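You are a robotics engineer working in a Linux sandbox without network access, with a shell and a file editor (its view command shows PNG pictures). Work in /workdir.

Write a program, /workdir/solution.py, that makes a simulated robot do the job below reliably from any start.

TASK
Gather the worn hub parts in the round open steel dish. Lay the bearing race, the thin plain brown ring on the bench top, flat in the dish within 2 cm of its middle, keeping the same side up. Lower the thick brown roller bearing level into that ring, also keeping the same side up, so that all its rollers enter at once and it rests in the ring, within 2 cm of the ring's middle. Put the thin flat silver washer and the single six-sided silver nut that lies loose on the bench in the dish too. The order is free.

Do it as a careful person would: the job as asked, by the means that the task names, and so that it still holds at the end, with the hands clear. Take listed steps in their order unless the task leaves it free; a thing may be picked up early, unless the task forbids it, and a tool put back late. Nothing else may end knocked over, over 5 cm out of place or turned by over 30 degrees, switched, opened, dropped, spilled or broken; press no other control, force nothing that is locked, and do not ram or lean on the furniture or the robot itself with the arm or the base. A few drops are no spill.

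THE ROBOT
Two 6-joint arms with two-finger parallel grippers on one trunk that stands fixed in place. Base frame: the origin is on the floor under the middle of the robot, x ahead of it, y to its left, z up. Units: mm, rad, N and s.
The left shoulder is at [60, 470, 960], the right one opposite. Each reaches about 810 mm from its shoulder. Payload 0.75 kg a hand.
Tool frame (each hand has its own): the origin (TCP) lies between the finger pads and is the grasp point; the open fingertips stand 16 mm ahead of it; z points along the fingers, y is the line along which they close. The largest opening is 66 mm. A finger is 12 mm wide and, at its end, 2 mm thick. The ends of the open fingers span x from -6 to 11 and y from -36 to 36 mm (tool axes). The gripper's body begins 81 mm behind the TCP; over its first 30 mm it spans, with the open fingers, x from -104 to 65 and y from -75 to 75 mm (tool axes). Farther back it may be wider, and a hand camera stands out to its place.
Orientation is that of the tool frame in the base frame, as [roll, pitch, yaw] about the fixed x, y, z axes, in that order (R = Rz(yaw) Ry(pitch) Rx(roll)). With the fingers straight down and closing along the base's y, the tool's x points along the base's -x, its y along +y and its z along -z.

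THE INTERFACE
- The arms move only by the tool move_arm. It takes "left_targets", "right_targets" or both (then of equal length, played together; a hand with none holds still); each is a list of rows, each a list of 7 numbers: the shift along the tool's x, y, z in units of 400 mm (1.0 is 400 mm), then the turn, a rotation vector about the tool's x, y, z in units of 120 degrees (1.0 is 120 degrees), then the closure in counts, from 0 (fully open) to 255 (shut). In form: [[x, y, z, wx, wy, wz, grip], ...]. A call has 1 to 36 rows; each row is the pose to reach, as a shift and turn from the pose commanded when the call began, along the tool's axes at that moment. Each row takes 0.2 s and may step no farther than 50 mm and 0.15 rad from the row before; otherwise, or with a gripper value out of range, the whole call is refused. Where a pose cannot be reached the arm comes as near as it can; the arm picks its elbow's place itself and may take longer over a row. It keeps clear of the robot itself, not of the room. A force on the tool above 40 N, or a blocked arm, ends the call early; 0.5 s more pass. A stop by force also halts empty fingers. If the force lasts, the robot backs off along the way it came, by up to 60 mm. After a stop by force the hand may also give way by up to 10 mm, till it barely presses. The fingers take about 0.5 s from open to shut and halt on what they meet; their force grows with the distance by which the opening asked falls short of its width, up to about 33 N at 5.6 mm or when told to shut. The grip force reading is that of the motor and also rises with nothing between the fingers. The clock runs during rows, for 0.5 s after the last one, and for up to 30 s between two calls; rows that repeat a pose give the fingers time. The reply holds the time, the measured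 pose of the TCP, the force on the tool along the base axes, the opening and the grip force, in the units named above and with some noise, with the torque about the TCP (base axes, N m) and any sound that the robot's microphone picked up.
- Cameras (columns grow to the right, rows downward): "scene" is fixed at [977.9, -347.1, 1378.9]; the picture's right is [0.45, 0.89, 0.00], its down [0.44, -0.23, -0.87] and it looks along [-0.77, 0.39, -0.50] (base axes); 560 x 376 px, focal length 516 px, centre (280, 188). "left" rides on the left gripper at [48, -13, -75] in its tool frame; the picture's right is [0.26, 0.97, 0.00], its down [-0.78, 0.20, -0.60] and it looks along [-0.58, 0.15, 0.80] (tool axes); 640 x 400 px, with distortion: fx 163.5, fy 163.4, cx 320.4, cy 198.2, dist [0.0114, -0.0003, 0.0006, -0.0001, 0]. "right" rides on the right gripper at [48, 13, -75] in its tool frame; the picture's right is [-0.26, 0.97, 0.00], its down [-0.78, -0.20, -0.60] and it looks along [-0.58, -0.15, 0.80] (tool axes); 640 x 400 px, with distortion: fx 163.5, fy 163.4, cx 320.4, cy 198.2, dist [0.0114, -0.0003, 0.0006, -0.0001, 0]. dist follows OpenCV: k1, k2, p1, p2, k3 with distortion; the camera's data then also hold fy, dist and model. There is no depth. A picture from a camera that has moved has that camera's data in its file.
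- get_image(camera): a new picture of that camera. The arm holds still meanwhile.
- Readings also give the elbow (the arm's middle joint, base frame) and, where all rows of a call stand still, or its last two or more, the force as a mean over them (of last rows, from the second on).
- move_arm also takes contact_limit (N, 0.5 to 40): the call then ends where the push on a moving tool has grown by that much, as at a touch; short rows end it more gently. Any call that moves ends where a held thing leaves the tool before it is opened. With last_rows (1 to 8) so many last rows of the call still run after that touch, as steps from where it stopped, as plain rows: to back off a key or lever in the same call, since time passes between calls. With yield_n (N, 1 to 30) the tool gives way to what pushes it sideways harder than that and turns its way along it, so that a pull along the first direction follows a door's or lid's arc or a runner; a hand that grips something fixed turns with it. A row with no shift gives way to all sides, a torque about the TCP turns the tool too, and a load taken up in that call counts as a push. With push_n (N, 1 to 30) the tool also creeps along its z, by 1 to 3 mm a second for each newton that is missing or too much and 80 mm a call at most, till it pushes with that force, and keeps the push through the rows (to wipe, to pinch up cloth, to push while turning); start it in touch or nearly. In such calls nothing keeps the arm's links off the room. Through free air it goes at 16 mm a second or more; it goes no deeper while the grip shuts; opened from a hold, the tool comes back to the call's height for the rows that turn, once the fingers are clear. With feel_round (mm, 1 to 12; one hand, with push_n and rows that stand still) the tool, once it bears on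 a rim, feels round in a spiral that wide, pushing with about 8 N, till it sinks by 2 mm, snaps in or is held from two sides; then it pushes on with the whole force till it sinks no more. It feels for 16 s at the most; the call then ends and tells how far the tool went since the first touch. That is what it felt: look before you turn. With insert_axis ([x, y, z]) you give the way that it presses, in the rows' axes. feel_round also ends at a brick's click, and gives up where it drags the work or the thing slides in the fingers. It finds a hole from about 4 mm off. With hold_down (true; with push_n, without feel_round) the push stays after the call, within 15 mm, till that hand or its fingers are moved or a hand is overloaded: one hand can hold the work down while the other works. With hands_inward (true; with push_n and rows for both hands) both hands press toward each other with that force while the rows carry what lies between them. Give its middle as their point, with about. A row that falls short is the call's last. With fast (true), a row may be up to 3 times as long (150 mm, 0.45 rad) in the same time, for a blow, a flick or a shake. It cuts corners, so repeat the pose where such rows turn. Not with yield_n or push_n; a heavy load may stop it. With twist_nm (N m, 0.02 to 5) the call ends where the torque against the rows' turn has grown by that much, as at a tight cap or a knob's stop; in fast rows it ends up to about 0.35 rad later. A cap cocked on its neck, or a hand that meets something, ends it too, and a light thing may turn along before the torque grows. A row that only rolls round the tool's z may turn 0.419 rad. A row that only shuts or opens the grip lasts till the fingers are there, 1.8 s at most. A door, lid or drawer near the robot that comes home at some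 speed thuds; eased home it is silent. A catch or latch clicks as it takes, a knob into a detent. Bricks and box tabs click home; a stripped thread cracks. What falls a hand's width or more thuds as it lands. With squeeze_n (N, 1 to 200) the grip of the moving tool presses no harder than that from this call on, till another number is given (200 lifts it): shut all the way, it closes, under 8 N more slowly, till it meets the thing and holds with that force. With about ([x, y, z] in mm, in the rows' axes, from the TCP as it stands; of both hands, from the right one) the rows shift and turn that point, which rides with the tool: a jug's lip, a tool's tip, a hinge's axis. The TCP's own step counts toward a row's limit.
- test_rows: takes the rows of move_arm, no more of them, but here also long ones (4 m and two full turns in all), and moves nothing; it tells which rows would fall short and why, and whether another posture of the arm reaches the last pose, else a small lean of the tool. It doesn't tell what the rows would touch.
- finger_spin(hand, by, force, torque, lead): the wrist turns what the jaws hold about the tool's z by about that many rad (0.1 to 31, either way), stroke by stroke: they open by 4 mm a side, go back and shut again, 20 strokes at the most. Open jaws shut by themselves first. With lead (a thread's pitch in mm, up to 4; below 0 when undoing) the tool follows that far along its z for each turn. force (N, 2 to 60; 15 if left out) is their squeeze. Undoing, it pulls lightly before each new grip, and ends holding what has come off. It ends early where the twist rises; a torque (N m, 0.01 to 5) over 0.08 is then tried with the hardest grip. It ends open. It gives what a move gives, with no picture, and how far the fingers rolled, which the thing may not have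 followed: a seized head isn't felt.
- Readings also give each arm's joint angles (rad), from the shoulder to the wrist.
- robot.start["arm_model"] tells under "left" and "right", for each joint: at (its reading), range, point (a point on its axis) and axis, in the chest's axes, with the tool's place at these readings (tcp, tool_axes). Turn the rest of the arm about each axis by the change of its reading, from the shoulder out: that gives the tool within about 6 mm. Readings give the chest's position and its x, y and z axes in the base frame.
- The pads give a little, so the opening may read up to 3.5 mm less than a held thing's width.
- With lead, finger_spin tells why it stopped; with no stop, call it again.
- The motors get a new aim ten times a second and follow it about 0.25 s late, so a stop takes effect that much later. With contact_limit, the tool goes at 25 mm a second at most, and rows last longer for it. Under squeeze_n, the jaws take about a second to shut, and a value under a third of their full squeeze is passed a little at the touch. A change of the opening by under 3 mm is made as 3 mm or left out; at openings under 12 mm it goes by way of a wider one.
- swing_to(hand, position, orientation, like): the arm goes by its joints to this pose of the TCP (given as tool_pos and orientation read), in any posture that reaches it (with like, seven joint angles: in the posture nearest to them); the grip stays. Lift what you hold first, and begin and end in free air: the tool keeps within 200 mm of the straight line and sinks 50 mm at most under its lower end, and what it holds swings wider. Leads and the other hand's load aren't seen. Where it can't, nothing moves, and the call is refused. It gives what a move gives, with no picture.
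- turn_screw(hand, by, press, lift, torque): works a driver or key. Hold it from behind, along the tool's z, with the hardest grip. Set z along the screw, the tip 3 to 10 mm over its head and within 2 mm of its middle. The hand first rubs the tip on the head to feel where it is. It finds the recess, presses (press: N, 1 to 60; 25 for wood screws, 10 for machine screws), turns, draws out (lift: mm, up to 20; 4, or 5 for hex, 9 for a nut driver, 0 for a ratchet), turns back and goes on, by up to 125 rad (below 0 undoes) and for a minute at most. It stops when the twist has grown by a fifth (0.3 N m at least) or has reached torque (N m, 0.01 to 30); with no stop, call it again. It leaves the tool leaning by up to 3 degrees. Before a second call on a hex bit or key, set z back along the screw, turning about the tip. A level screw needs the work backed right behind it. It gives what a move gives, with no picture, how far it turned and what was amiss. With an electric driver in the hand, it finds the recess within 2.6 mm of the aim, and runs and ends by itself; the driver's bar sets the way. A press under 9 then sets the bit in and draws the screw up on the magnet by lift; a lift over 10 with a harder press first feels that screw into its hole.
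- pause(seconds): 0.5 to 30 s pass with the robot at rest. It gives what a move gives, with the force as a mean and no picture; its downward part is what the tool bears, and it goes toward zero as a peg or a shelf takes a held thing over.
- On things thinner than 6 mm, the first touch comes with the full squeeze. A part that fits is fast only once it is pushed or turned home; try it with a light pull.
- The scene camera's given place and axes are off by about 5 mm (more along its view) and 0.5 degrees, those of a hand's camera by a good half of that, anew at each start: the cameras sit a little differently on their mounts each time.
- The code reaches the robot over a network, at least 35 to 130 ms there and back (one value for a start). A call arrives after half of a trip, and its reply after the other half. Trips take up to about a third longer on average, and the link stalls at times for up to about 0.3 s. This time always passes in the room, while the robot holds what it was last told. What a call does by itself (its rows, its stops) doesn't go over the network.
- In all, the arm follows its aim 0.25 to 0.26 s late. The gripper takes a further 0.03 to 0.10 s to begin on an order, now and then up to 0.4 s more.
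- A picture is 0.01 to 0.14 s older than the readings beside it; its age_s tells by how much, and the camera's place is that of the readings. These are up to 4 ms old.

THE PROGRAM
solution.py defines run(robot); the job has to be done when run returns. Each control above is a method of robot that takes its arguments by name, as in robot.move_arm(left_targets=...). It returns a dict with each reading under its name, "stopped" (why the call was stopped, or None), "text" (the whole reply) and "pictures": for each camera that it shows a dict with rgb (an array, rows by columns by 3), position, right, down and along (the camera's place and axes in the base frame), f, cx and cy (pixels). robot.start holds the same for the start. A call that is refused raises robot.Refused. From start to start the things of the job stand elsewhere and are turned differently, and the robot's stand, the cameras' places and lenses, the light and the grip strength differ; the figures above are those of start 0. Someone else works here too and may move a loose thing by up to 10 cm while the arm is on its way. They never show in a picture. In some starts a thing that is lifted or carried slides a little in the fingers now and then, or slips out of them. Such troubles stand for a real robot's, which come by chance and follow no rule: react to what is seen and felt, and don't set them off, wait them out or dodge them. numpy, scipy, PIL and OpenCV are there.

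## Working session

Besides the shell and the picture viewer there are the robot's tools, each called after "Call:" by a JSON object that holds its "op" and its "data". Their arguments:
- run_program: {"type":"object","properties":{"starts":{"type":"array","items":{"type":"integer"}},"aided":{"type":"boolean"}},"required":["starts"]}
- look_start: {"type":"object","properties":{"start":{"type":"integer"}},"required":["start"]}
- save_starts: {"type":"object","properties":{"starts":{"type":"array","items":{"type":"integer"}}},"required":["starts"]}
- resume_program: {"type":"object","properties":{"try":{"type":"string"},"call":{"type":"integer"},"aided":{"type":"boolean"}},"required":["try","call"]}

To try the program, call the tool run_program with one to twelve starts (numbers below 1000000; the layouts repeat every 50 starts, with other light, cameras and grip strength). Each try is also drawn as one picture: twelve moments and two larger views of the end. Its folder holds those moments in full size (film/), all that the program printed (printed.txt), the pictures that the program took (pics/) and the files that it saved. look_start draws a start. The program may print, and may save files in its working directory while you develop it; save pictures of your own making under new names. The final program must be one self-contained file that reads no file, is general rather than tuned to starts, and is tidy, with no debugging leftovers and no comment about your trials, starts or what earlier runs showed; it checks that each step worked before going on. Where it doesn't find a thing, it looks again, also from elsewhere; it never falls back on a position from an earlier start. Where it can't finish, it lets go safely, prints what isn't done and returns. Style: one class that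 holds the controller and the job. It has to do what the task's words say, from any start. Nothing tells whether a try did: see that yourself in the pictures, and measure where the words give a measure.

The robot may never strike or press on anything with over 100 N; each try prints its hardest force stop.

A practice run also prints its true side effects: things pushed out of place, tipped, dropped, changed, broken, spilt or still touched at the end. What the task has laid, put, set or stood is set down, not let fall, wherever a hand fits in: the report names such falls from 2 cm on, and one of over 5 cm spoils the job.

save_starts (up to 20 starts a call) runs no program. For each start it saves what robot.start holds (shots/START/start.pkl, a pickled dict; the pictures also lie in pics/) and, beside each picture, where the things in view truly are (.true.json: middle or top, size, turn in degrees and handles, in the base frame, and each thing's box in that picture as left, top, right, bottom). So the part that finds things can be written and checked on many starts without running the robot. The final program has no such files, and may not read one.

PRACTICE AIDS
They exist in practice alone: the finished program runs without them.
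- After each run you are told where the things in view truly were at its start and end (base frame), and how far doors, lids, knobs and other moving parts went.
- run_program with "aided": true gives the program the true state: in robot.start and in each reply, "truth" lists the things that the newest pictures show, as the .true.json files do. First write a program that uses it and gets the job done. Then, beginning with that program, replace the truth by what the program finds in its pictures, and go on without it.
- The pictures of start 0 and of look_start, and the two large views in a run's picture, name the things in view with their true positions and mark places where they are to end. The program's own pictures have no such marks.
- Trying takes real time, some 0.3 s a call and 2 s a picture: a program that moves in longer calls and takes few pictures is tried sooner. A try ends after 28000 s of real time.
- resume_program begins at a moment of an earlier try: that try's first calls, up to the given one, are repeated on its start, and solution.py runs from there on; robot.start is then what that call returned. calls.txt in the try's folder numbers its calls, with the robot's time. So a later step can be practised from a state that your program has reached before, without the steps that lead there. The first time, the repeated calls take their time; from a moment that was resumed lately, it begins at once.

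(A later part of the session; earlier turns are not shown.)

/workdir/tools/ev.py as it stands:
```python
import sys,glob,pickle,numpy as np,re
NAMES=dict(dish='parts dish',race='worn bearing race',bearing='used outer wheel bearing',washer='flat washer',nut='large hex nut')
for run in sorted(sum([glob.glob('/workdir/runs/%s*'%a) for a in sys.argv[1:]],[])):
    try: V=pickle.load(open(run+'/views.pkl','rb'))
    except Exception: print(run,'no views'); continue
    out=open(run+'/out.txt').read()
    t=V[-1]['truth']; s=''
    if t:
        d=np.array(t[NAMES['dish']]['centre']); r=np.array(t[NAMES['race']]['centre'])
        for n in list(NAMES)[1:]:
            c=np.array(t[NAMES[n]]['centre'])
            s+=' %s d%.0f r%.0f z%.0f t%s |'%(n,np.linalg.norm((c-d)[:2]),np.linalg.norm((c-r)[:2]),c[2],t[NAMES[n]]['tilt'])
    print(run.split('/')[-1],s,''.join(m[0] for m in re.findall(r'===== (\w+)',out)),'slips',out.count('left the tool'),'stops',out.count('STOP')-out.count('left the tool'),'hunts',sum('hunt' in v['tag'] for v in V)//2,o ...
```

Call:
{"op": "run_program", "data": {"starts": [210,211,212,213,214,215,216,217,218,219], "aided": true}}

```text
start 210: the program ran to its end; ended at 196 s after 107 calls; force stops 0; side effects: none; picture: runs/037_start210/film.png
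truly, at the start (base frame, mm): worn bearing race middle [450.0, 60.0, 907.0], turned -90.0 degrees; dish top [503.0, -70.0, 914.0], turned 90.0 degrees; used outer wheel bearing middle [457.0, -217.0, 908.0], turned 118.0 degrees; flat washer middle [332.0, -26.0, 901.0], turned -38.0 degrees; parts dish middle [503.0, -70.0, 921.0], turned 90.0 degrees; large hex nut middle [370.0, -150.0, 905.0], turned -90.0 degrees; hand ratchet middle [550.0, 268.0, 910.0], turned -90.0 degrees; grease brush middle [398.0, 413.0, 904.0], turned -89.0 degrees; hand ratchet drive square middle [550.0, 360.0, 921.0], turned to -0.0 degrees (shut 0.0, open 360.0)
truly, at the end (base frame, mm): worn bearing race middle [506.0, -61.0, 921.0], turned -121.0 degrees; dish top [503.0, -70.0, 914.0], turned 90.0 degrees; used outer wheel bearing middle [506.0, -61.0, 926.0], turned 128.0 degrees; flat washer middle [482.0, -107.0, 915.0], turned -45.0 degrees; parts dish middle [503.0, -70.0, 921.0], turned 90.0 degrees; large hex nut middle [554.0, -69.0, 919.0], turned -97.0 degrees; short socket middle [625.0, -500.0, 918.0], turned -109.0 degrees; short socket middle [633.0, -474.0, 918.0], turned -105.0 degrees; short socket middle [618.0, -524.0, 918.0], turned -35.0 degrees; short socket middle [610.0, -545.0, 917.0], turned -139.0 degrees; short socket middle [641.0, -446.0, 918.0], turned -103.0 degrees; short socket middle [593.0, -606.0, 917.0], turned -111.0 degrees; socket tray middle [654.0, -468.0, 919.0], turned -105.0 degrees; deep socket middle [669.0, -492.0, 935.0], turned -85.0 degrees; deep socket middle [678.0, -465.0, 935.0], turned -113.0 degrees; deep socket middle [686.0, -438.0, 935.0], turned -83.0 degrees
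truly, parts that move: hand ratchet drive square turns from 0 (shut) to 360 (open) degrees: -0 at the start, -0 to -0 on the way, -0 at the end; universal joint head turns from -28 (shut) to 28 (open) degrees: 13 at the start, 13 to 13 on the way, 13 at the end; hand ratchet reverse lever turns from -30 (shut) to 30 (open) degrees: -30 at the start, -30 to -30 on the way, -30 at the end; cordless ratchet trigger slides from 0 (shut) to 4 (open) mm: -0 at the start, -0 to -0 on the way, -0 at the end; cordless ratchet reverse lever turns from -30 (shut) to 30 (open) degrees: -30 at the start, -30 to -30 on the way, -30 at the end; cordless ratchet drive square turns from 0 (shut) to 360 (open) degrees: 0 at the start, 0 to 0 on the way, 0 at the end
All parts are in the dish.

start 211: the program ran to its end; ended at 172 s after 104 calls; force stops 0; side effects: none; picture: runs/037_start211/film.png
truly, at the start (base frame, mm): worn bearing race middle [312.0, 107.0, 907.0], turned -37.0 degrees; dish top [479.0, 66.0, 914.0], turned -80.0 degrees; used outer wheel bearing middle [392.0, -286.0, 908.0], turned -149.0 degrees; flat washer middle [356.0, -11.0, 901.0], turned 46.0 degrees; parts dish middle [479.0, 66.0, 921.0], turned -80.0 degrees; large hex nut middle [320.0, -100.0, 905.0], turned -90.0 degrees; hand ratchet middle [500.0, 318.0, 910.0], turned -90.0 degrees; hand ratchet reverse lever middle [496.0, 381.0, 919.0], turned to -30.0 degrees (shut -30.0, open 30.0); grease brush middle [349.0, 463.0, 904.0], turned -89.0 degrees; battery pack middle [630.0, 199.0, 921.0], turned 97.0 degrees; cordless ratchet trigger middle [630.0, 290.0, 946.0], slid to -0.0 (shut 0.0, open 4.0)
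truly, at the end (base frame, mm): worn bearing race middle [484.0, 61.0, 921.0], turned -29.0 degrees; dish top [479.0, 66.0, 914.0], turned -80.0 degrees; used outer wheel bearing middle [484.0, 61.0, 926.0], turned -87.0 degrees; flat washer middle [447.0, 99.0, 915.0], turned 61.0 degrees; parts dish middle [479.0, 66.0, 921.0], turned -80.0 degrees; large hex nut middle [528.0, 66.0, 919.0], turned -3.0 degrees; hand ratchet middle [500.0, 318.0, 910.0], turned -90.0 degrees; short socket middle [568.0, -474.0, 918.0], turned -35.0 degrees; short socket middle [560.0, -495.0, 917.0], turned -139.0 degrees; short socket middle [574.0, -450.0, 918.0], turned -109.0 degrees; short socket middle [554.0, -516.0, 917.0], turned -107.0 degrees; short socket middle [583.0, -424.0, 918.0], turned -105.0 degrees; short socket middle [591.0, -396.0, 918.0], turned -103.0 degrees; socket tray middle [604.0, -418.0, 919.0], turned -105.0 degrees; deep socket middle [618.0, -442.0, 935.0], turned -85.0 degrees; deep socket middle [628.0, -415.0, 935.0], turned -113.0 degrees
truly, parts that move: hand ratchet reverse lever turns from -30 (shut) to 30 (open) degrees: -30 at the start, -30 to -30 on the way, -30 at the end; cordless ratchet trigger slides from 0 (shut) to 4 (open) mm: -0 at the start, -0 to -0 on the way, -0 at the end; universal joint head turns from -28 (shut) to 28 (open) degrees: 13 at the start, 13 to 13 on the way, 13 at the end; hand ratchet drive square turns from 0 (shut) to 360 (open) degrees: -0 at the start, -0 to -0 on the way, -0 at the end
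All parts are in the dish.

start 212: the program ran to its end; ended at 169 s after 100 calls; force stops 0; side effects: none; picture: runs/037_start212/film.png
truly, at the start (base frame, mm): worn bearing race middle [342.0, 2.0, 907.0], turned -123.0 degrees; used outer wheel bearing middle [421.0, -364.0, 908.0], turned 60.0 degrees; flat washer middle [340.0, -82.0, 901.0], turned -84.0 degrees; parts dish middle [506.0, -90.0, 921.0], turned 14.0 degrees; large hex nut middle [370.0, -150.0, 905.0], turned -90.0 degrees; grease brush middle [399.0, 413.0, 904.0], turned -89.0 degrees; red shop rag middle [430.0, 579.0, 903.0], its own corners [[311.0, 694.0, 901.0], [316.0, 467.0, 901.0], [549.0, 468.0, 901.0], [550.0, 694.0, 901.0]], 97% lying open; hand ratchet drive square middle [550.0, 360.0, 921.0], turned to -0.0 degrees (shut 0.0, open 360.0); hub dust cap middle [610.0, 580.0, 920.0], turned -90.0 degrees; hand ratchet middle [550.0, 268.0, 910.0], turned -90.0 degrees; cordless ratchet drive square middle [680.0, 400.0, 931.0], turned to 0.0 degrees (shut 0.0, open 360.0); cordless ratchet reverse lever middle [676.0, 369.0, 929.0], turned to -30.0 degrees (shut -30.0, open 30.0); hub dust cap middle [630.0, 670.0, 920.0], turned -90.0 degrees; cordless ratchet middle [680.0, 289.0, 921.0], turned 100.0 degrees; cordless ratchet trigger middle [680.0, 240.0, 946.0], slid to -0.0 (shut 0.0, open 4.0); short socket middle [641.0, -446.0, 918.0], turned -103.0 degrees
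truly, at the end (base frame, mm): worn bearing race middle [513.0, -82.0, 921.0], turned -139.0 degrees; dish top [506.0, -90.0, 914.0], turned 14.0 degrees; used outer wheel bearing middle [513.0, -82.0, 926.0], turned 84.0 degrees; parts dish middle [506.0, -90.0, 921.0], turned 14.0 degrees; large hex nut middle [462.0, -89.0, 919.0], turned -131.0 degrees; grease brush middle [399.0, 413.0, 904.0], turned -89.0 degrees; red shop rag middle [430.0, 579.0, 903.0], its own corners [[311.0, 694.0, 901.0], [316.0, 467.0, 901.0], [549.0, 468.0, 901.0], [550.0, 694.0, 901.0]], 97% lying open; hand ratchet drive square middle [550.0, 360.0, 921.0], turned to -0.0 degrees (shut 0.0, open 360.0); hand ratchet reverse lever middle [546.0, 331.0, 919.0], turned to -30.0 degrees (shut -30.0, open 30.0); hand ratchet middle [550.0, 268.0, 910.0], turned -90.0 degrees; short socket middle [624.0, -500.0, 918.0], turned -109.0 degrees; short socket middle [633.0, -474.0, 918.0], turned -105.0 degrees; short socket middle [618.0, -524.0, 918.0], turned -35.0 degrees; short socket middle [641.0, -446.0, 918.0], turned -103.0 degrees; short socket middle [599.0, -586.0, 917.0], turned -131.0 degrees; hub dust cap middle [610.0, 580.0, 920.0], turned -90.0 degrees
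truly, parts that move: hand ratchet drive square turns from 0 (shut) to 360 (open) degrees: -0 at the start, -0 to -0 on the way, -0 at the end; cordless ratchet drive square turns from 0 (shut) to 360 (open) degrees: 0 at the start, 0 to 0 on the way, 0 at the end; cordless ratchet reverse lever turns from -30 (shut) to 30 (open) degrees: -30 at the start, -30 to -30 on the way, -30 at the end; cordless ratchet trigger slides from 0 (shut) to 4 (open) mm: -0 at the start, -0 to -0 on the way, -0 at the end; hand ratchet reverse lever turns from -30 (shut) to 30 (open) degrees: -30 at the start, -30 to -30 on the way, -30 at the end; universal joint head turns from -28 (shut) to 28 (open) degrees: 13 at the start, 13 to 13 on the way, 13 at the end
All parts are in the dish.

start 213: the program ran to its end; ended at 167 s after 99 calls; force stops 0; side effects: none; picture: runs/037_start213/film.png
truly, at the start (base frame, mm): worn bearing race middle [462.0, 5.0, 907.0], turned 7.0 degrees; dish top [467.0, -142.0, 914.0], turned 95.0 degrees; used outer wheel bearing middle [300.0, -275.0, 908.0], turned -48.0 degrees; flat washer middle [308.0, -25.0, 901.0], turned 70.0 degrees; parts dish middle [467.0, -142.0, 921.0], turned 95.0 degrees; large hex nut middle [320.0, -200.0, 905.0], turned -90.0 degrees; red shop rag middle [380.0, 529.0, 903.0], its own corners [[261.0, 644.0, 901.0], [266.0, 417.0, 901.0], [499.0, 418.0, 901.0], [500.0, 644.0, 901.0]], 97% lying open; grease brush middle [349.0, 363.0, 904.0], turned -89.0 degrees; hub dust cap middle [560.0, 530.0, 920.0], turned -90.0 degrees; hand ratchet reverse lever middle [496.0, 281.0, 919.0], turned to -30.0 degrees (shut -30.0, open 30.0); hub dust cap middle [580.0, 620.0, 920.0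], turned -90.0 degrees; cordless ratchet drive square middle [630.0, 350.0, 931.0], turned to 0.0 degrees (shut 0.0, open 360.0); hand ratchet middle [500.0, 218.0, 910.0], turned -90.0 degrees; cordless ratchet middle [630.0, 239.0, 921.0], turned 100.0 degrees; cordless ratchet trigger middle [630.0, 190.0, 946.0], slid to -0.0 (shut 0.0, open 4.0); short socket middle [591.0, -496.0, 918.0], turned -103.0 degrees
truly, at the end (base frame, mm): worn bearing race middle [467.0, -133.0, 921.0], turned -15.0 degrees; dish top [467.0, -142.0, 914.0], turned 95.0 degrees; used outer wheel bearing middle [467.0, -133.0, 926.0], turned -47.0 degrees; parts dish middle [467.0, -142.0, 921.0], turned 95.0 degrees; grease brush middle [349.0, 363.0, 904.0], turned -89.0 degrees; red shop rag middle [380.0, 529.0, 903.0], its own corners [[261.0, 644.0, 901.0], [266.0, 417.0, 901.0], [499.0, 418.0, 901.0], [500.0, 644.0, 901.0]], 97% lying open; hand ratchet drive square middle [500.0, 310.0, 921.0], turned to -0.0 degrees (shut 0.0, open 360.0); hand ratchet reverse lever middle [496.0, 281.0, 919.0], turned to -30.0 degrees (shut -30.0, open 30.0); hand ratchet middle [500.0, 218.0, 910.0], turned -90.0 degrees; hub dust cap middle [560.0, 530.0, 920.0], turned -90.0 degrees; short socket middle [591.0, -496.0, 918.0], turned -103.0 degrees; short socket middle [583.0, -524.0, 918.0], turned -105.0 degrees; short socket middle [574.0, -550.0, 918.0], turned -109.0 degrees; short socket middle [568.0, -574.0, 918.0], turned -35.0 degrees; cordless ratchet drive square middle [630.0, 350.0, 931.0], turned to 0.0 degrees (shut 0.0, open 360.0); cordless ratchet reverse lever middle [626.0, 319.0, 929.0], turned to -30.0 degrees (shut -30.0, open 30.0)
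truly, parts that move: hand ratchet reverse lever turns from -30 (shut) to 30 (open) degrees: -30 at the start, -30 to -30 on the way, -30 at the end; cordless ratchet drive square turns from 0 (shut) to 360 (open) degrees: 0 at the start, 0 to 0 on the way, 0 at the end; cordless ratchet trigger slides from 0 (shut) to 4 (open) mm: -0 at the start, -0 to -0 on the way, -0 at the end; cordless ratchet reverse lever turns from -30 (shut) to 30 (open) degrees: -30 at the start, -30 to -30 on the way, -30 at the end; hand ratchet drive square turns from 0 (shut) to 360 (open) degrees: -0 at the start, -0 to -0 on the way, -0 at the end
All parts are in the dish.

start 214: the program ran to its end; ended at 193 s after 115 calls; force stops 0; side effects: none; picture: runs/037_start214/film.png
truly, at the start (base frame, mm): worn bearing race middle [505.0, 104.0, 907.0], turned 103.0 degrees; dish top [494.0, -47.0, 914.0], turned 174.0 degrees; used outer wheel bearing middle [417.0, -185.0, 908.0], turned 5.0 degrees; flat washer middle [317.0, -61.0, 901.0], turned -73.0 degrees; parts dish middle [494.0, -47.0, 921.0], turned 174.0 degrees; large hex nut middle [370.0, -100.0, 905.0], turned -90.0 degrees; hand ratchet middle [550.0, 318.0, 910.0], turned -90.0 degrees
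truly, at the end (base frame, mm): worn bearing race middle [503.0, -44.0, 921.0], turned 54.0 degrees; dish top [494.0, -47.0, 914.0], turned 174.0 degrees; used outer wheel bearing middle [503.0, -45.0, 926.0], turned 30.0 degrees; flat washer middle [461.0, -79.0, 915.0], turned -94.0 degrees; parts dish middle [494.0, -47.0, 921.0], turned 174.0 degrees; large hex nut middle [495.0, 3.0, 919.0], turned -16.0 degrees; grease brush middle [398.0, 463.0, 904.0], turned -89.0 degrees; hand ratchet middle [550.0, 318.0, 910.0], turned -90.0 degrees; red shop rag middle [430.0, 629.0, 903.0], its own corners [[311.0, 744.0, 901.0], [316.0, 517.0, 901.0], [549.0, 518.0, 901.0], [550.0, 744.0, 901.0]], 97% lying open; short socket middle [610.0, -495.0, 917.0], turned -139.0 degrees; short socket middle [618.0, -474.0, 918.0], turned -35.0 degrees; short socket middle [604.0, -516.0, 917.0], turned -107.0 degrees; short socket middle [625.0, -450.0, 918.0], turned -109.0 degrees; short socket middle [633.0, -424.0, 918.0], turned -105.0 degrees; short socket middle [641.0, -396.0, 918.0], turned -103.0 degrees; socket tray middle [654.0, -418.0, 919.0], turned -105.0 degrees
truly, parts that move: universal joint head turns from -28 (shut) to 28 (open) degrees: 13 at the start, 13 to 13 on the way, 13 at the end; cordless ratchet trigger slides from 0 (shut) to 4 (open) mm: -0 at the start, -0 to -0 on the way, -0 at the end; hand ratchet reverse lever turns from -30 (shut) to 30 (open) degrees: -30 at the start, -30 to -30 on the way, -30 at the end; hand ratchet drive square turns from 0 (shut) to 360 (open) degrees: -0 at the start, -0 to -0 on the way, -0 at the end; cordless ratchet reverse lever turns from -30 (shut) to 30 (open) degrees: -30 at the start, -30 to -30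 on the way, -30 at the end; cordless ratchet drive square turns from 0 (shut) to 360 (open) degrees: 0 at the start, 0 to 0 on the way, 0 at the end
All parts are in the dish.

start 215: the program ran to its end; ended at 171 s after 102 calls; force stops 0; side effects: none; picture: runs/037_start215/film.png
truly, at the start (base frame, mm): worn bearing race middle [368.0, 6.0, 907.0], turned 158.0 degrees; dish top [473.0, -134.0, 914.0], turned -1.0 degrees; used outer wheel bearing middle [437.0, -310.0, 908.0], turned -34.0 degrees; flat washer middle [262.0, -14.0, 901.0], turned -69.0 degrees; parts dish middle [473.0, -134.0, 921.0], turned -1.0 degrees; large hex nut middle [320.0, -200.0, 905.0], turned -90.0 degrees; red shop rag middle [380.0, 529.0, 903.0], its own corners [[261.0, 644.0, 901.0], [266.0, 417.0, 901.0], [499.0, 418.0, 901.0], [500.0, 644.0, 901.0]], 97% lying open; grease brush middle [348.0, 363.0, 904.0], turned -89.0 degrees; hand ratchet drive square middle [500.0, 310.0, 921.0], turned to -0.0 degrees (shut 0.0, open 360.0); hub dust cap middle [560.0, 530.0, 920.0], turned -90.0 degrees; hub dust cap middle [580.0, 620.0, 920.0], turned -90.0 degrees; hand ratchet middle [500.0, 218.0, 910.0], turned -90.0 degrees; cordless ratchet drive square middle [630.0, 350.0, 931.0], turned to 0.0 degrees (shut 0.0, open 360.0); short socket middle [591.0, -496.0, 918.0], turned -103.0 degrees; deep socket middle [658.0, -421.0, 935.0], turned 95.0 degrees; deep socket middle [669.0, -380.0, 935.0], turned 45.0 degrees
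truly, at the end (base frame, mm): worn bearing race middle [475.0, -126.0, 921.0], turned 150.0 degrees; dish top [473.0, -134.0, 914.0], turned -1.0 degrees; used outer wheel bearing middle [475.0, -126.0, 926.0], turned -17.0 degrees; flat washer middle [463.0, -178.0, 915.0], turned -60.0 degrees; parts dish middle [473.0, -134.0, 921.0], turned -1.0 degrees; large hex nut middle [521.0, -121.0, 919.0], turned -102.0 degrees; grease brush middle [348.0, 363.0, 904.0], turned -89.0 degrees; red shop rag middle [380.0, 529.0, 903.0], its own corners [[261.0, 644.0, 901.0], [266.0, 417.0, 901.0], [499.0, 418.0, 901.0], [500.0, 644.0, 901.0]], 97% lying open; hand ratchet drive square middle [500.0, 310.0, 921.0], turned to -0.0 degrees (shut 0.0, open 360.0); hand ratchet reverse lever middle [496.0, 281.0, 919.0], turned to -30.0 degrees (shut -30.0, open 30.0); hand ratchet middle [500.0, 218.0, 910.0], turned -90.0 degrees; hub dust cap middle [560.0, 530.0, 920.0], turned -90.0 degrees; short socket middle [591.0, -496.0, 918.0], turned -103.0 degrees; short socket middle [583.0, -524.0, 918.0], turned -105.0 degrees; cordless ratchet drive square middle [630.0, 350.0, 931.0], turned to 0.0 degrees (shut 0.0, open 360.0); cordless ratchet reverse lever middle [626.0, 319.0, 929.0], turned to -30.0 degrees (shut -30.0, open 30.0)
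truly, parts that move: hand ratchet drive square turns from 0 (shut) to 360 (open) degrees: -0 at the start, -0 to -0 on the way, -0 at the end; cordless ratchet drive square turns from 0 (shut) to 360 (open) degrees: 0 at the start, 0 to 0 on the way, 0 at the end; hand ratchet reverse lever turns from -30 (shut) to 30 (open) degrees: -30 at the start, -30 to -30 on the way, -30 at the end; cordless ratchet trigger slides from 0 (shut) to 4 (open) mm: -0 at the start, -0 to -0 on the way, -0 at the end; cordless ratchet reverse lever turns from -30 (shut) to 30 (open) degrees: -30 at the start, -30 to -30 on the way, -30 at the end
All parts are in the dish.

start 216: the program ran to its end; ended at 227 s after 128 calls; force stops 0; side effects: none; picture: runs/037_start216/film.png
truly, at the start (base frame, mm): worn bearing race middle [484.0, 259.0, 907.0], turned 130.0 degrees; dish top [524.0, 51.0, 914.0], turned -95.0 degrees; used outer wheel bearing middle [461.0, -169.0, 908.0], turned 45.0 degrees; flat washer middle [400.0, 174.0, 901.0], turned -172.0 degrees; parts dish middle [524.0, 51.0, 921.0], turned -95.0 degrees; large hex nut middle [420.0, 50.0, 905.0], turned -90.0 degrees
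truly, at the end (base frame, mm): worn bearing race middle [525.0, 59.0, 921.0], turned 96.0 degrees; dish top [525.0, 51.0, 914.0], turned -95.0 degrees; used outer wheel bearing middle [525.0, 59.0, 926.0], turned 97.0 degrees; flat washer middle [555.0, 18.0, 915.0], turned -177.0 degrees; parts dish middle [525.0, 51.0, 921.0], turned -95.0 degrees; large hex nut middle [516.0, 10.0, 919.0], turned -126.0 degrees; short socket middle [643.0, -406.0, 917.0], turned -111.0 degrees; short socket middle [649.0, -386.0, 917.0], turned -131.0 degrees; short socket middle [654.0, -366.0, 917.0], turned -107.0 degrees; short socket middle [660.0, -345.0, 917.0], turned -139.0 degrees; short socket middle [668.0, -324.0, 918.0], turned -35.0 degrees; short socket middle [674.0, -300.0, 918.0], turned -109.0 degrees; short socket middle [683.0, -274.0, 918.0], turned -105.0 degrees; short socket middle [691.0, -246.0, 918.0], turned -103.0 degrees; deep socket middle [719.0, -292.0, 935.0], turned -85.0 degrees; battery pack middle [730.0, 349.0, 921.0], turned 97.0 degrees
truly, parts that move: cordless ratchet trigger slides from 0 (shut) to 4 (open) mm: -0 at the start, -0 to -0 on the way, -0 at the end; hand ratchet reverse lever turns from -30 (shut) to 30 (open) degrees: -30 at the start, -30 to -30 on the way, -30 at the end; hand ratchet drive square turns from 0 (shut) to 360 (open) degrees: -0 at the start, -0 to -0 on the way, -0 at the end; universal joint head turns from -28 (shut) to 28 (open) degrees: 13 at the start, 13 to 13 on the way, 13 at the end
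All parts are in the dish.

start 217: the program ran to its end; ended at 197 s after 116 calls; force stops 0; side effects: none; picture: runs/037_start217/film.png
truly, at the start (base frame, mm): worn bearing race middle [479.0, 102.0, 907.0], turned 159.0 degrees; dish top [517.0, -39.0, 914.0], turned 169.0 degrees; used outer wheel bearing middle [463.0, -250.0, 908.0], turned -116.0 degrees; flat washer middle [312.0, 70.0, 901.0], turned -29.0 degrees; parts dish middle [517.0, -39.0, 921.0], turned 169.0 degrees; large hex nut middle [370.0, -100.0, 905.0], turned -90.0 degrees; hand ratchet middle [550.0, 318.0, 910.0], turned -90.0 degrees
truly, at the end (base frame, mm): worn bearing race middle [512.0, -39.0, 921.0], turned -172.0 degrees; dish top [517.0, -39.0, 914.0], turned 169.0 degrees; used outer wheel bearing middle [512.0, -39.0, 926.0], turned -101.0 degrees; flat washer middle [550.0, -4.0, 915.0], turned -61.0 degrees; parts dish middle [517.0, -39.0, 921.0], turned 169.0 degrees; large hex nut middle [561.0, -37.0, 919.0], turned -60.0 degrees; grease brush middle [398.0, 463.0, 904.0], turned -89.0 degrees; hand ratchet drive square middle [550.0, 410.0, 921.0], turned to -0.0 degrees (shut 0.0, open 360.0); hand ratchet middle [550.0, 318.0, 910.0], turned -90.0 degrees; red shop rag middle [430.0, 629.0, 903.0], its own corners [[311.0, 744.0, 901.0], [316.0, 517.0, 901.0], [549.0, 518.0, 901.0], [550.0, 744.0, 901.0]], 97% lying open; short socket middle [610.0, -495.0, 917.0], turned -139.0 degrees; short socket middle [618.0, -474.0, 918.0], turned -35.0 degrees; short socket middle [604.0, -516.0, 917.0], turned -107.0 degrees; short socket middle [625.0, -450.0, 918.0], turned -109.0 degrees; short socket middle [599.0, -536.0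, 917.0], turned -131.0 degrees; short socket middle [633.0, -424.0, 918.0], turned -105.0 degrees
truly, parts that move: universal joint head turns from -28 (shut) to 28 (open) degrees: 13 at the start, 13 to 13 on the way, 13 at the end; hand ratchet drive square turns from 0 (shut) to 360 (open) degrees: -0 at the start, -0 to -0 on the way, -0 at the end; cordless ratchet trigger slides from 0 (shut) to 4 (open) mm: -0 at the start, -0 to -0 on the way, -0 at the end; hand ratchet reverse lever turns from -30 (shut) to 30 (open) degrees: -30 at the start, -30 to -30 on the way, -30 at the end; cordless ratchet reverse lever turns from -30 (shut) to 30 (open) degrees: -30 at the start, -30 to -30 on the way, -30 at the end; cordless ratchet drive square turns from 0 (shut) to 360 (open) degrees: 0 at the start, 0 to 0 on the way, 0 at the end
All parts are in the dish.

start 218: the program ran to its end; ended at 311 s after 184 calls; force stops 0; side effects: none; picture: runs/037_start218/film.png
truly, at the start (base frame, mm): worn bearing race middle [474.0, 5.0, 907.0], turned -32.0 degrees; dish top [484.0, -182.0, 914.0], turned 64.0 degrees; used outer wheel bearing middle [296.0, -304.0, 908.0], turned 121.0 degrees; flat washer middle [296.0, -35.0, 901.0], turned 109.0 degrees; parts dish middle [484.0, -182.0, 921.0], turned 64.0 degrees; large hex nut middle [320.0, -200.0, 905.0], turned -90.0 degrees; red shop rag middle [380.0, 529.0, 903.0], its own corners [[261.0, 644.0, 901.0], [266.0, 417.0, 901.0], [499.0, 418.0, 901.0], [500.0, 644.0, 901.0]], 97% lying open; grease brush middle [349.0, 363.0, 904.0], turned -89.0 degrees; hand ratchet drive square middle [500.0, 310.0, 921.0], turned to -0.0 degrees (shut 0.0, open 360.0); hub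 dust cap middle [560.0, 530.0, 920.0], turned -90.0 degrees; hand ratchet reverse lever middle [496.0, 281.0, 919.0], turned to -30.0 degrees (shut -30.0, open 30.0); hub dust cap middle [580.0, 620.0, 920.0], turned -90.0 degrees; hand ratchet middle [500.0, 218.0, 910.0], turned -90.0 degrees; cordless ratchet drive square middle [630.0, 350.0, 931.0], turned to 0.0 degrees (shut 0.0, open 360.0); short socket middle [591.0, -496.0, 918.0], turned -103.0 degrees; short socket middle [583.0, -524.0, 918.0], turned -105.0 degrees
truly, at the end (base frame, mm): worn bearing race middle [494.0, -189.0, 921.0], turned -49.0 degrees; dish top [484.0, -182.0, 914.0], turned 64.0 degrees; used outer wheel bearing middle [494.0, -189.0, 926.0], turned 117.0 degrees; parts dish middle [484.0, -182.0, 921.0], turned 64.0 degrees; large hex nut middle [510.0, -140.0, 919.0], turned -64.0 degrees; grease brush middle [349.0, 363.0, 904.0], turned -89.0 degrees; red shop rag middle [380.0, 529.0, 903.0], its own corners [[261.0, 644.0, 901.0], [266.0, 417.0, 901.0], [499.0, 418.0, 901.0], [500.0, 644.0, 901.0]], 97% lying open; hand ratchet drive square middle [500.0, 310.0, 921.0], turned to -0.0 degrees (shut 0.0, open 360.0); hand ratchet reverse lever middle [496.0, 281.0, 919.0], turned to -30.0 degrees (shut -30.0, open 30.0); hand ratchet middle [500.0, 218.0, 910.0], turned -90.0 degrees; hub dust cap middle [560.0, 530.0, 920.0], turned -90.0 degrees; short socket middle [591.0, -496.0, 918.0], turned -103.0 degrees; short socket middle [583.0, -524.0, 918.0], turned -105.0 degrees; cordless ratchet drive square middle [630.0, 350.0, 931.0], turned to 0.0 degrees (shut 0.0, open 360.0); cordless ratchet reverse lever middle [626.0, 319.0, 929.0], turned to -30.0 degrees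 (shut -30.0, open 30.0); socket tray middle [604.0, -518.0, 919.0], turned -105.0 degrees
truly, parts that move: hand ratchet drive square turns from 0 (shut) to 360 (open) degrees: -0 at the start, -0 to -0 on the way, -0 at the end; hand ratchet reverse lever turns from -30 (shut) to 30 (open) degrees: -30 at the start, -30 to -30 on the way, -30 at the end; cordless ratchet drive square turns from 0 (shut) to 360 (open) degrees: 0 at the start, 0 to 0 on the way, 0 at the end; cordless ratchet trigger slides from 0 (shut) to 4 (open) mm: -0 at the start, -0 to -0 on the way, -0 at the end; cordless ratchet reverse lever turns from -30 (shut) to 30 (open) degrees: -30 at the start, -30 to -30 on the way, -30 at the end
All parts are in the dish.

start 219: the program ran to its end; ended at 173 s after 101 calls; force stops 0; side effects: none; picture: runs/037_start219/film.png
truly, at the start (base frame, mm): worn bearing race middle [521.0, 55.0, 907.0], turned -95.0 degrees; dish top [481.0, -83.0, 914.0], turned 176.0 degrees; used outer wheel bearing middle [469.0, -324.0, 908.0], turned 18.0 degrees; flat washer middle [354.0, 27.0, 901.0], turned -87.0 degrees; parts dish middle [481.0, -83.0, 921.0], turned 176.0 degrees; large hex nut middle [370.0, -150.0, 905.0], turned -90.0 degrees; hand ratchet middle [550.0, 268.0, 910.0], turned -90.0 degrees; grease brush middle [398.0, 413.0, 904.0], turned -89.0 degrees
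truly, at the end (base frame, mm): worn bearing race middle [480.0, -70.0, 921.0], turned -60.0 degrees; dish top [481.0, -83.0, 914.0], turned 176.0 degrees; used outer wheel bearing middle [480.0, -70.0, 926.0], turned 41.0 degrees; parts dish middle [481.0, -83.0, 921.0], turned 176.0 degrees; large hex nut middle [530.0, -81.0, 919.0], turned -158.0 degrees; grease brush middle [398.0, 413.0, 904.0], turned -89.0 degrees; red shop rag middle [430.0, 579.0, 903.0], its own corners [[311.0, 694.0, 901.0], [316.0, 467.0, 901.0], [549.0, 468.0, 901.0], [550.0, 694.0, 901.0]], 97% lying open; hand ratchet drive square middle [550.0, 360.0, 921.0], turned to -0.0 degrees (shut 0.0, open 360.0); hand ratchet reverse lever middle [546.0, 331.0, 919.0], turned to -30.0 degrees (shut -30.0, open 30.0); hand ratchet middle [550.0, 268.0, 910.0], turned -90.0 degrees; short socket middle [625.0, -500.0, 918.0], turned -109.0 degrees; short socket middle [633.0, -474.0, 918.0], turned -105.0 degrees; short socket middle [618.0, -524.0, 918.0], turned -35.0 degrees; short socket middle [641.0, -446.0, 918.0], turned -103.0 degrees; hub dust cap middle [610.0, 580.0, 920.0], turned -90.0 degrees; socket tray middle [654.0, -468.0, 919.0], turned -105.0 degrees
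truly, parts that move: universal joint head turns from -28 (shut) to 28 (open) degrees: 13 at the start, 13 to 13 on the way, 13 at the end; hand ratchet reverse lever turns from -30 (shut) to 30 (open) degrees: -30 at the start, -30 to -30 on the way, -30 at the end; hand ratchet drive square turns from 0 (shut) to 360 (open) degrees: -0 at the start, -0 to -0 on the way, -0 at the end; cordless ratchet trigger slides from 0 (shut) to 4 (open) mm: -0 at the start, -0 to -0 on the way, -0 at the end; cordless ratchet drive square turns from 0 (shut) to 360 (open) degrees: 0 at the start, 0 to 0 on the way, 0 at the end; cordless ratchet reverse lever turns from -30 (shut) to 30 (open) degrees: -30 at the start, -30 to -30 on the way, -30 at the end
All parts are in the dish.
```

```bash
cd /workdir && python3 tools/ev.py 037; grep -c IKMISS runs/037*/out.txt | paste -sd' '; grep -h IKMISS runs/037*/out.txt | sed 's/  */ /g' | head -12; for k in 216 218; do echo == $k; grep -E "=====|HUNT|plan|closed|STOP" runs/037_start$k/out.txt | sed 's/array//; s/  */ /g' | cut -c1-110; done
```

```text
037_start210  race d9 r0 z921 t0 | bearing d9 r0 z926 t1 | washer d43 r52 z915 t0 | nut d51 r49 z919 t0 | wnrrb slips 0 stops 0 hunts 0 All parts are in the dish.
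037_start211  race d7 r0 z921 t0 | bearing d7 r0 z926 t1 | washer d46 r53 z915 t0 | nut d49 r44 z919 t0 | wnrb slips 0 stops 0 hunts 0 All parts are in the dish.
037_start212  race d11 r0 z921 t0 | bearing d11 r0 z926 t1 | washer d45 r56 z915 t0 | nut d44 r51 z919 t0 | wnrb slips 0 stops 0 hunts 0 All parts are in the dish.
037_start213  race d9 r0 z921 t0 | bearing d9 r0 z926 t1 | washer d45 r54 z915 t0 | nut d51 r49 z919 t0 | wnrb slips 0 stops 0 hunts 0 All parts are in the dish.
037_start214  race d9 r0 z921 t0 | bearing d9 r1 z926 t1 | washer d46 r55 z915 t0 | nut d50 r48 z919 t0 | wwnrb slips 0 stops 0 hunts 0 All parts are in the dish.
037_start215  race d8 r0 z921 t0 | bearing d8 r0 z926 t0 | washer d45 r53 z915 t0 | nut d50 r46 z919 t0 | wnrb slips 0 stops 0 hunts 0 All parts are in the dish.
037_start216  race d8 r0 z921 t0 | bearing d8 r0 z926 t1 | washer d45 r51 z915 t0 | nut d42 r50 z919 t0 | wwnrb slips 1 stops 0 hunts 3 All parts are in the dish.
037_start217  race d5 r0 z921 t0 | bearing d5 r0 z926 t0 | washer d48 r52 z915 t0 | nut d44 r49 z919 t0 | wnrrb slips 0 stops 0 hunts 0 All parts are in the dish.
037_start218  race d12 r0 z921 t0 | bearing d12 r0 z926 t1 | washer d47 r56 z915 t0 | nut d49 r52 z919 t0 | wwwnrbbbb slips 4 stops 0 hunts 4 All parts are in the dish.
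037_start219  race d13 r0 z921 t0 | bearing d13 r0 z926 t1 | washer d45 r57 z915 t0 | nut d49 r51 z919 t0 | wnrb slips 0 stops 0 hunts 0 All parts are in the dish.
runs/037_start210/out.txt:0 runs/037_start211/out.txt:0 runs/037_start212/out.txt:0 runs/037_start213/out.txt:0 runs/037_start214/out.txt:0 runs/037_start215/out.txt:0 runs/037_start216/out.txt:0 runs/037_start217/out.txt:0 runs/037_start218/out.txt:0 runs/037_start219/out.txt:0
== 216
 ===== washer 1 False
 plan washer 7.52 ('left', ([ 6., 39.]), '0.2 5.0')
 closed 24.70 8.90 [4.1 3.1 1.6]
 STOP 27 move_arm stopped in row 16 (left hand): the held thing left the tool; the commanded pose is now the m
 HUNT washer [563.6 15.9 914. ] 0 TRUE [559.0, 17.0, 915.0] 0 [914.0, 916.0]
 ===== washer 2 False
 plan washer 19.21 ('left', ([39., 39.]), '10.6 4.9')
 closed 24.70 9.40 [ 2. -1.3 1.8]
 ===== nut 1 False
 plan nut 11.04 ('left', ([33., 33.]), '1.3 9.8')
 closed 17.90 32.50 [ 0.8 0.9 -0.4]
 ===== race 1 False
 plan race 4.86 ('left', ([27., 27.]), '1.0 3.9')
 closed 6.50 32.70 [-0.1 -1.3 -0.4]
 ===== bearing 1 False
 plan bearing 5.07 ('right', ([50., 50.]), '2.5 2.5')
 closed 55.60 33.00 [-0.2 1.1 -1.3]
== 218
 ===== washer 1 False
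 plan washer 5.29 ('right', ([6., 6.]), '0.2 5.0')
 closed 24.80 10.10 [-0.6 0.7 0.6]
 STOP 25 move_arm stopped in row 5 (right hand): the held thing left the tool; the commanded pose is now the m
 HUNT washer [291.7 -42.1 900. ] 0 TRUE [293.0, -39.0, 901.0] 0 [900.0, 902.0]
 ===== washer 2 False
 plan washer 5.30 ('right', ([6., 6.]), '0.2 5.1')
 closed 24.40 10.60 [2.6 2. 0.9]
 STOP 45 move_arm stopped in row 9 (right hand): the held thing left the tool; the commanded pose is now the m
 HUNT washer [339.7 -93.2 900. ] 0 TRUE [341.0, -90.0, 901.0] 0 [900.0, 902.0]
 ===== washer 3 False
 plan washer 5.31 ('right', ([6., 6.]), '0.2 5.1')
 closed 24.40 10.50 [-0.6 2.1 0.6]
 ===== nut 1 False
 plan nut 6.08 ('right', ([13., 13.]), '0.3 5.7')
 closed 20.00 27.90 [ 0.4 -0.5 -1. ]
 ===== race 1 False
 plan race 3.26 ('right', ([27., 27.]), '0.7 2.6')
 closed 5.90 27.60 [0. 0.2 0.9]
 ===== bearing 1 False
 plan bearing 0.31 ('right', ([6., 6.]), '0.2 0.2')
 ===== bearing 2 False
 plan bearing 0.31 ('right', ([6., 6.]), '0.2 0.2')
 closed 55.90 28.00 [-1.2 -0.4 -0.2]
 STOP 135 move_arm stopped in row 6 (right hand): the held thing left the tool; the commanded pose is now the 
 HUNT bearing [ 366.3 -292.7 900. ] 0 TRUE [368.0, -290.0, 908.0] 0 [900.0, 917.0]
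 ===== bearing 3 False
 plan bearing 0.31 ('right', ([6., 6.]), '0.2 0.2')
 closed 55.90 28.50 [ 0.2 0.2 -0.6]
 STOP 152 move_arm stopped in row 4 (right hand): the held thing left the tool; the commanded pose is now the 
 HUNT bearing [ 372.1 -265.8 900. ] 0 TRUE [373.0, -263.0, 908.0] 0 [900.0, 917.0]
 ===== bearing 4 False
 plan bearing 0.31 ('right', ([6., 6.]), '0.2 0.2')
 closed 55.90 27.60 [-0.1 -0. -0.6]
```

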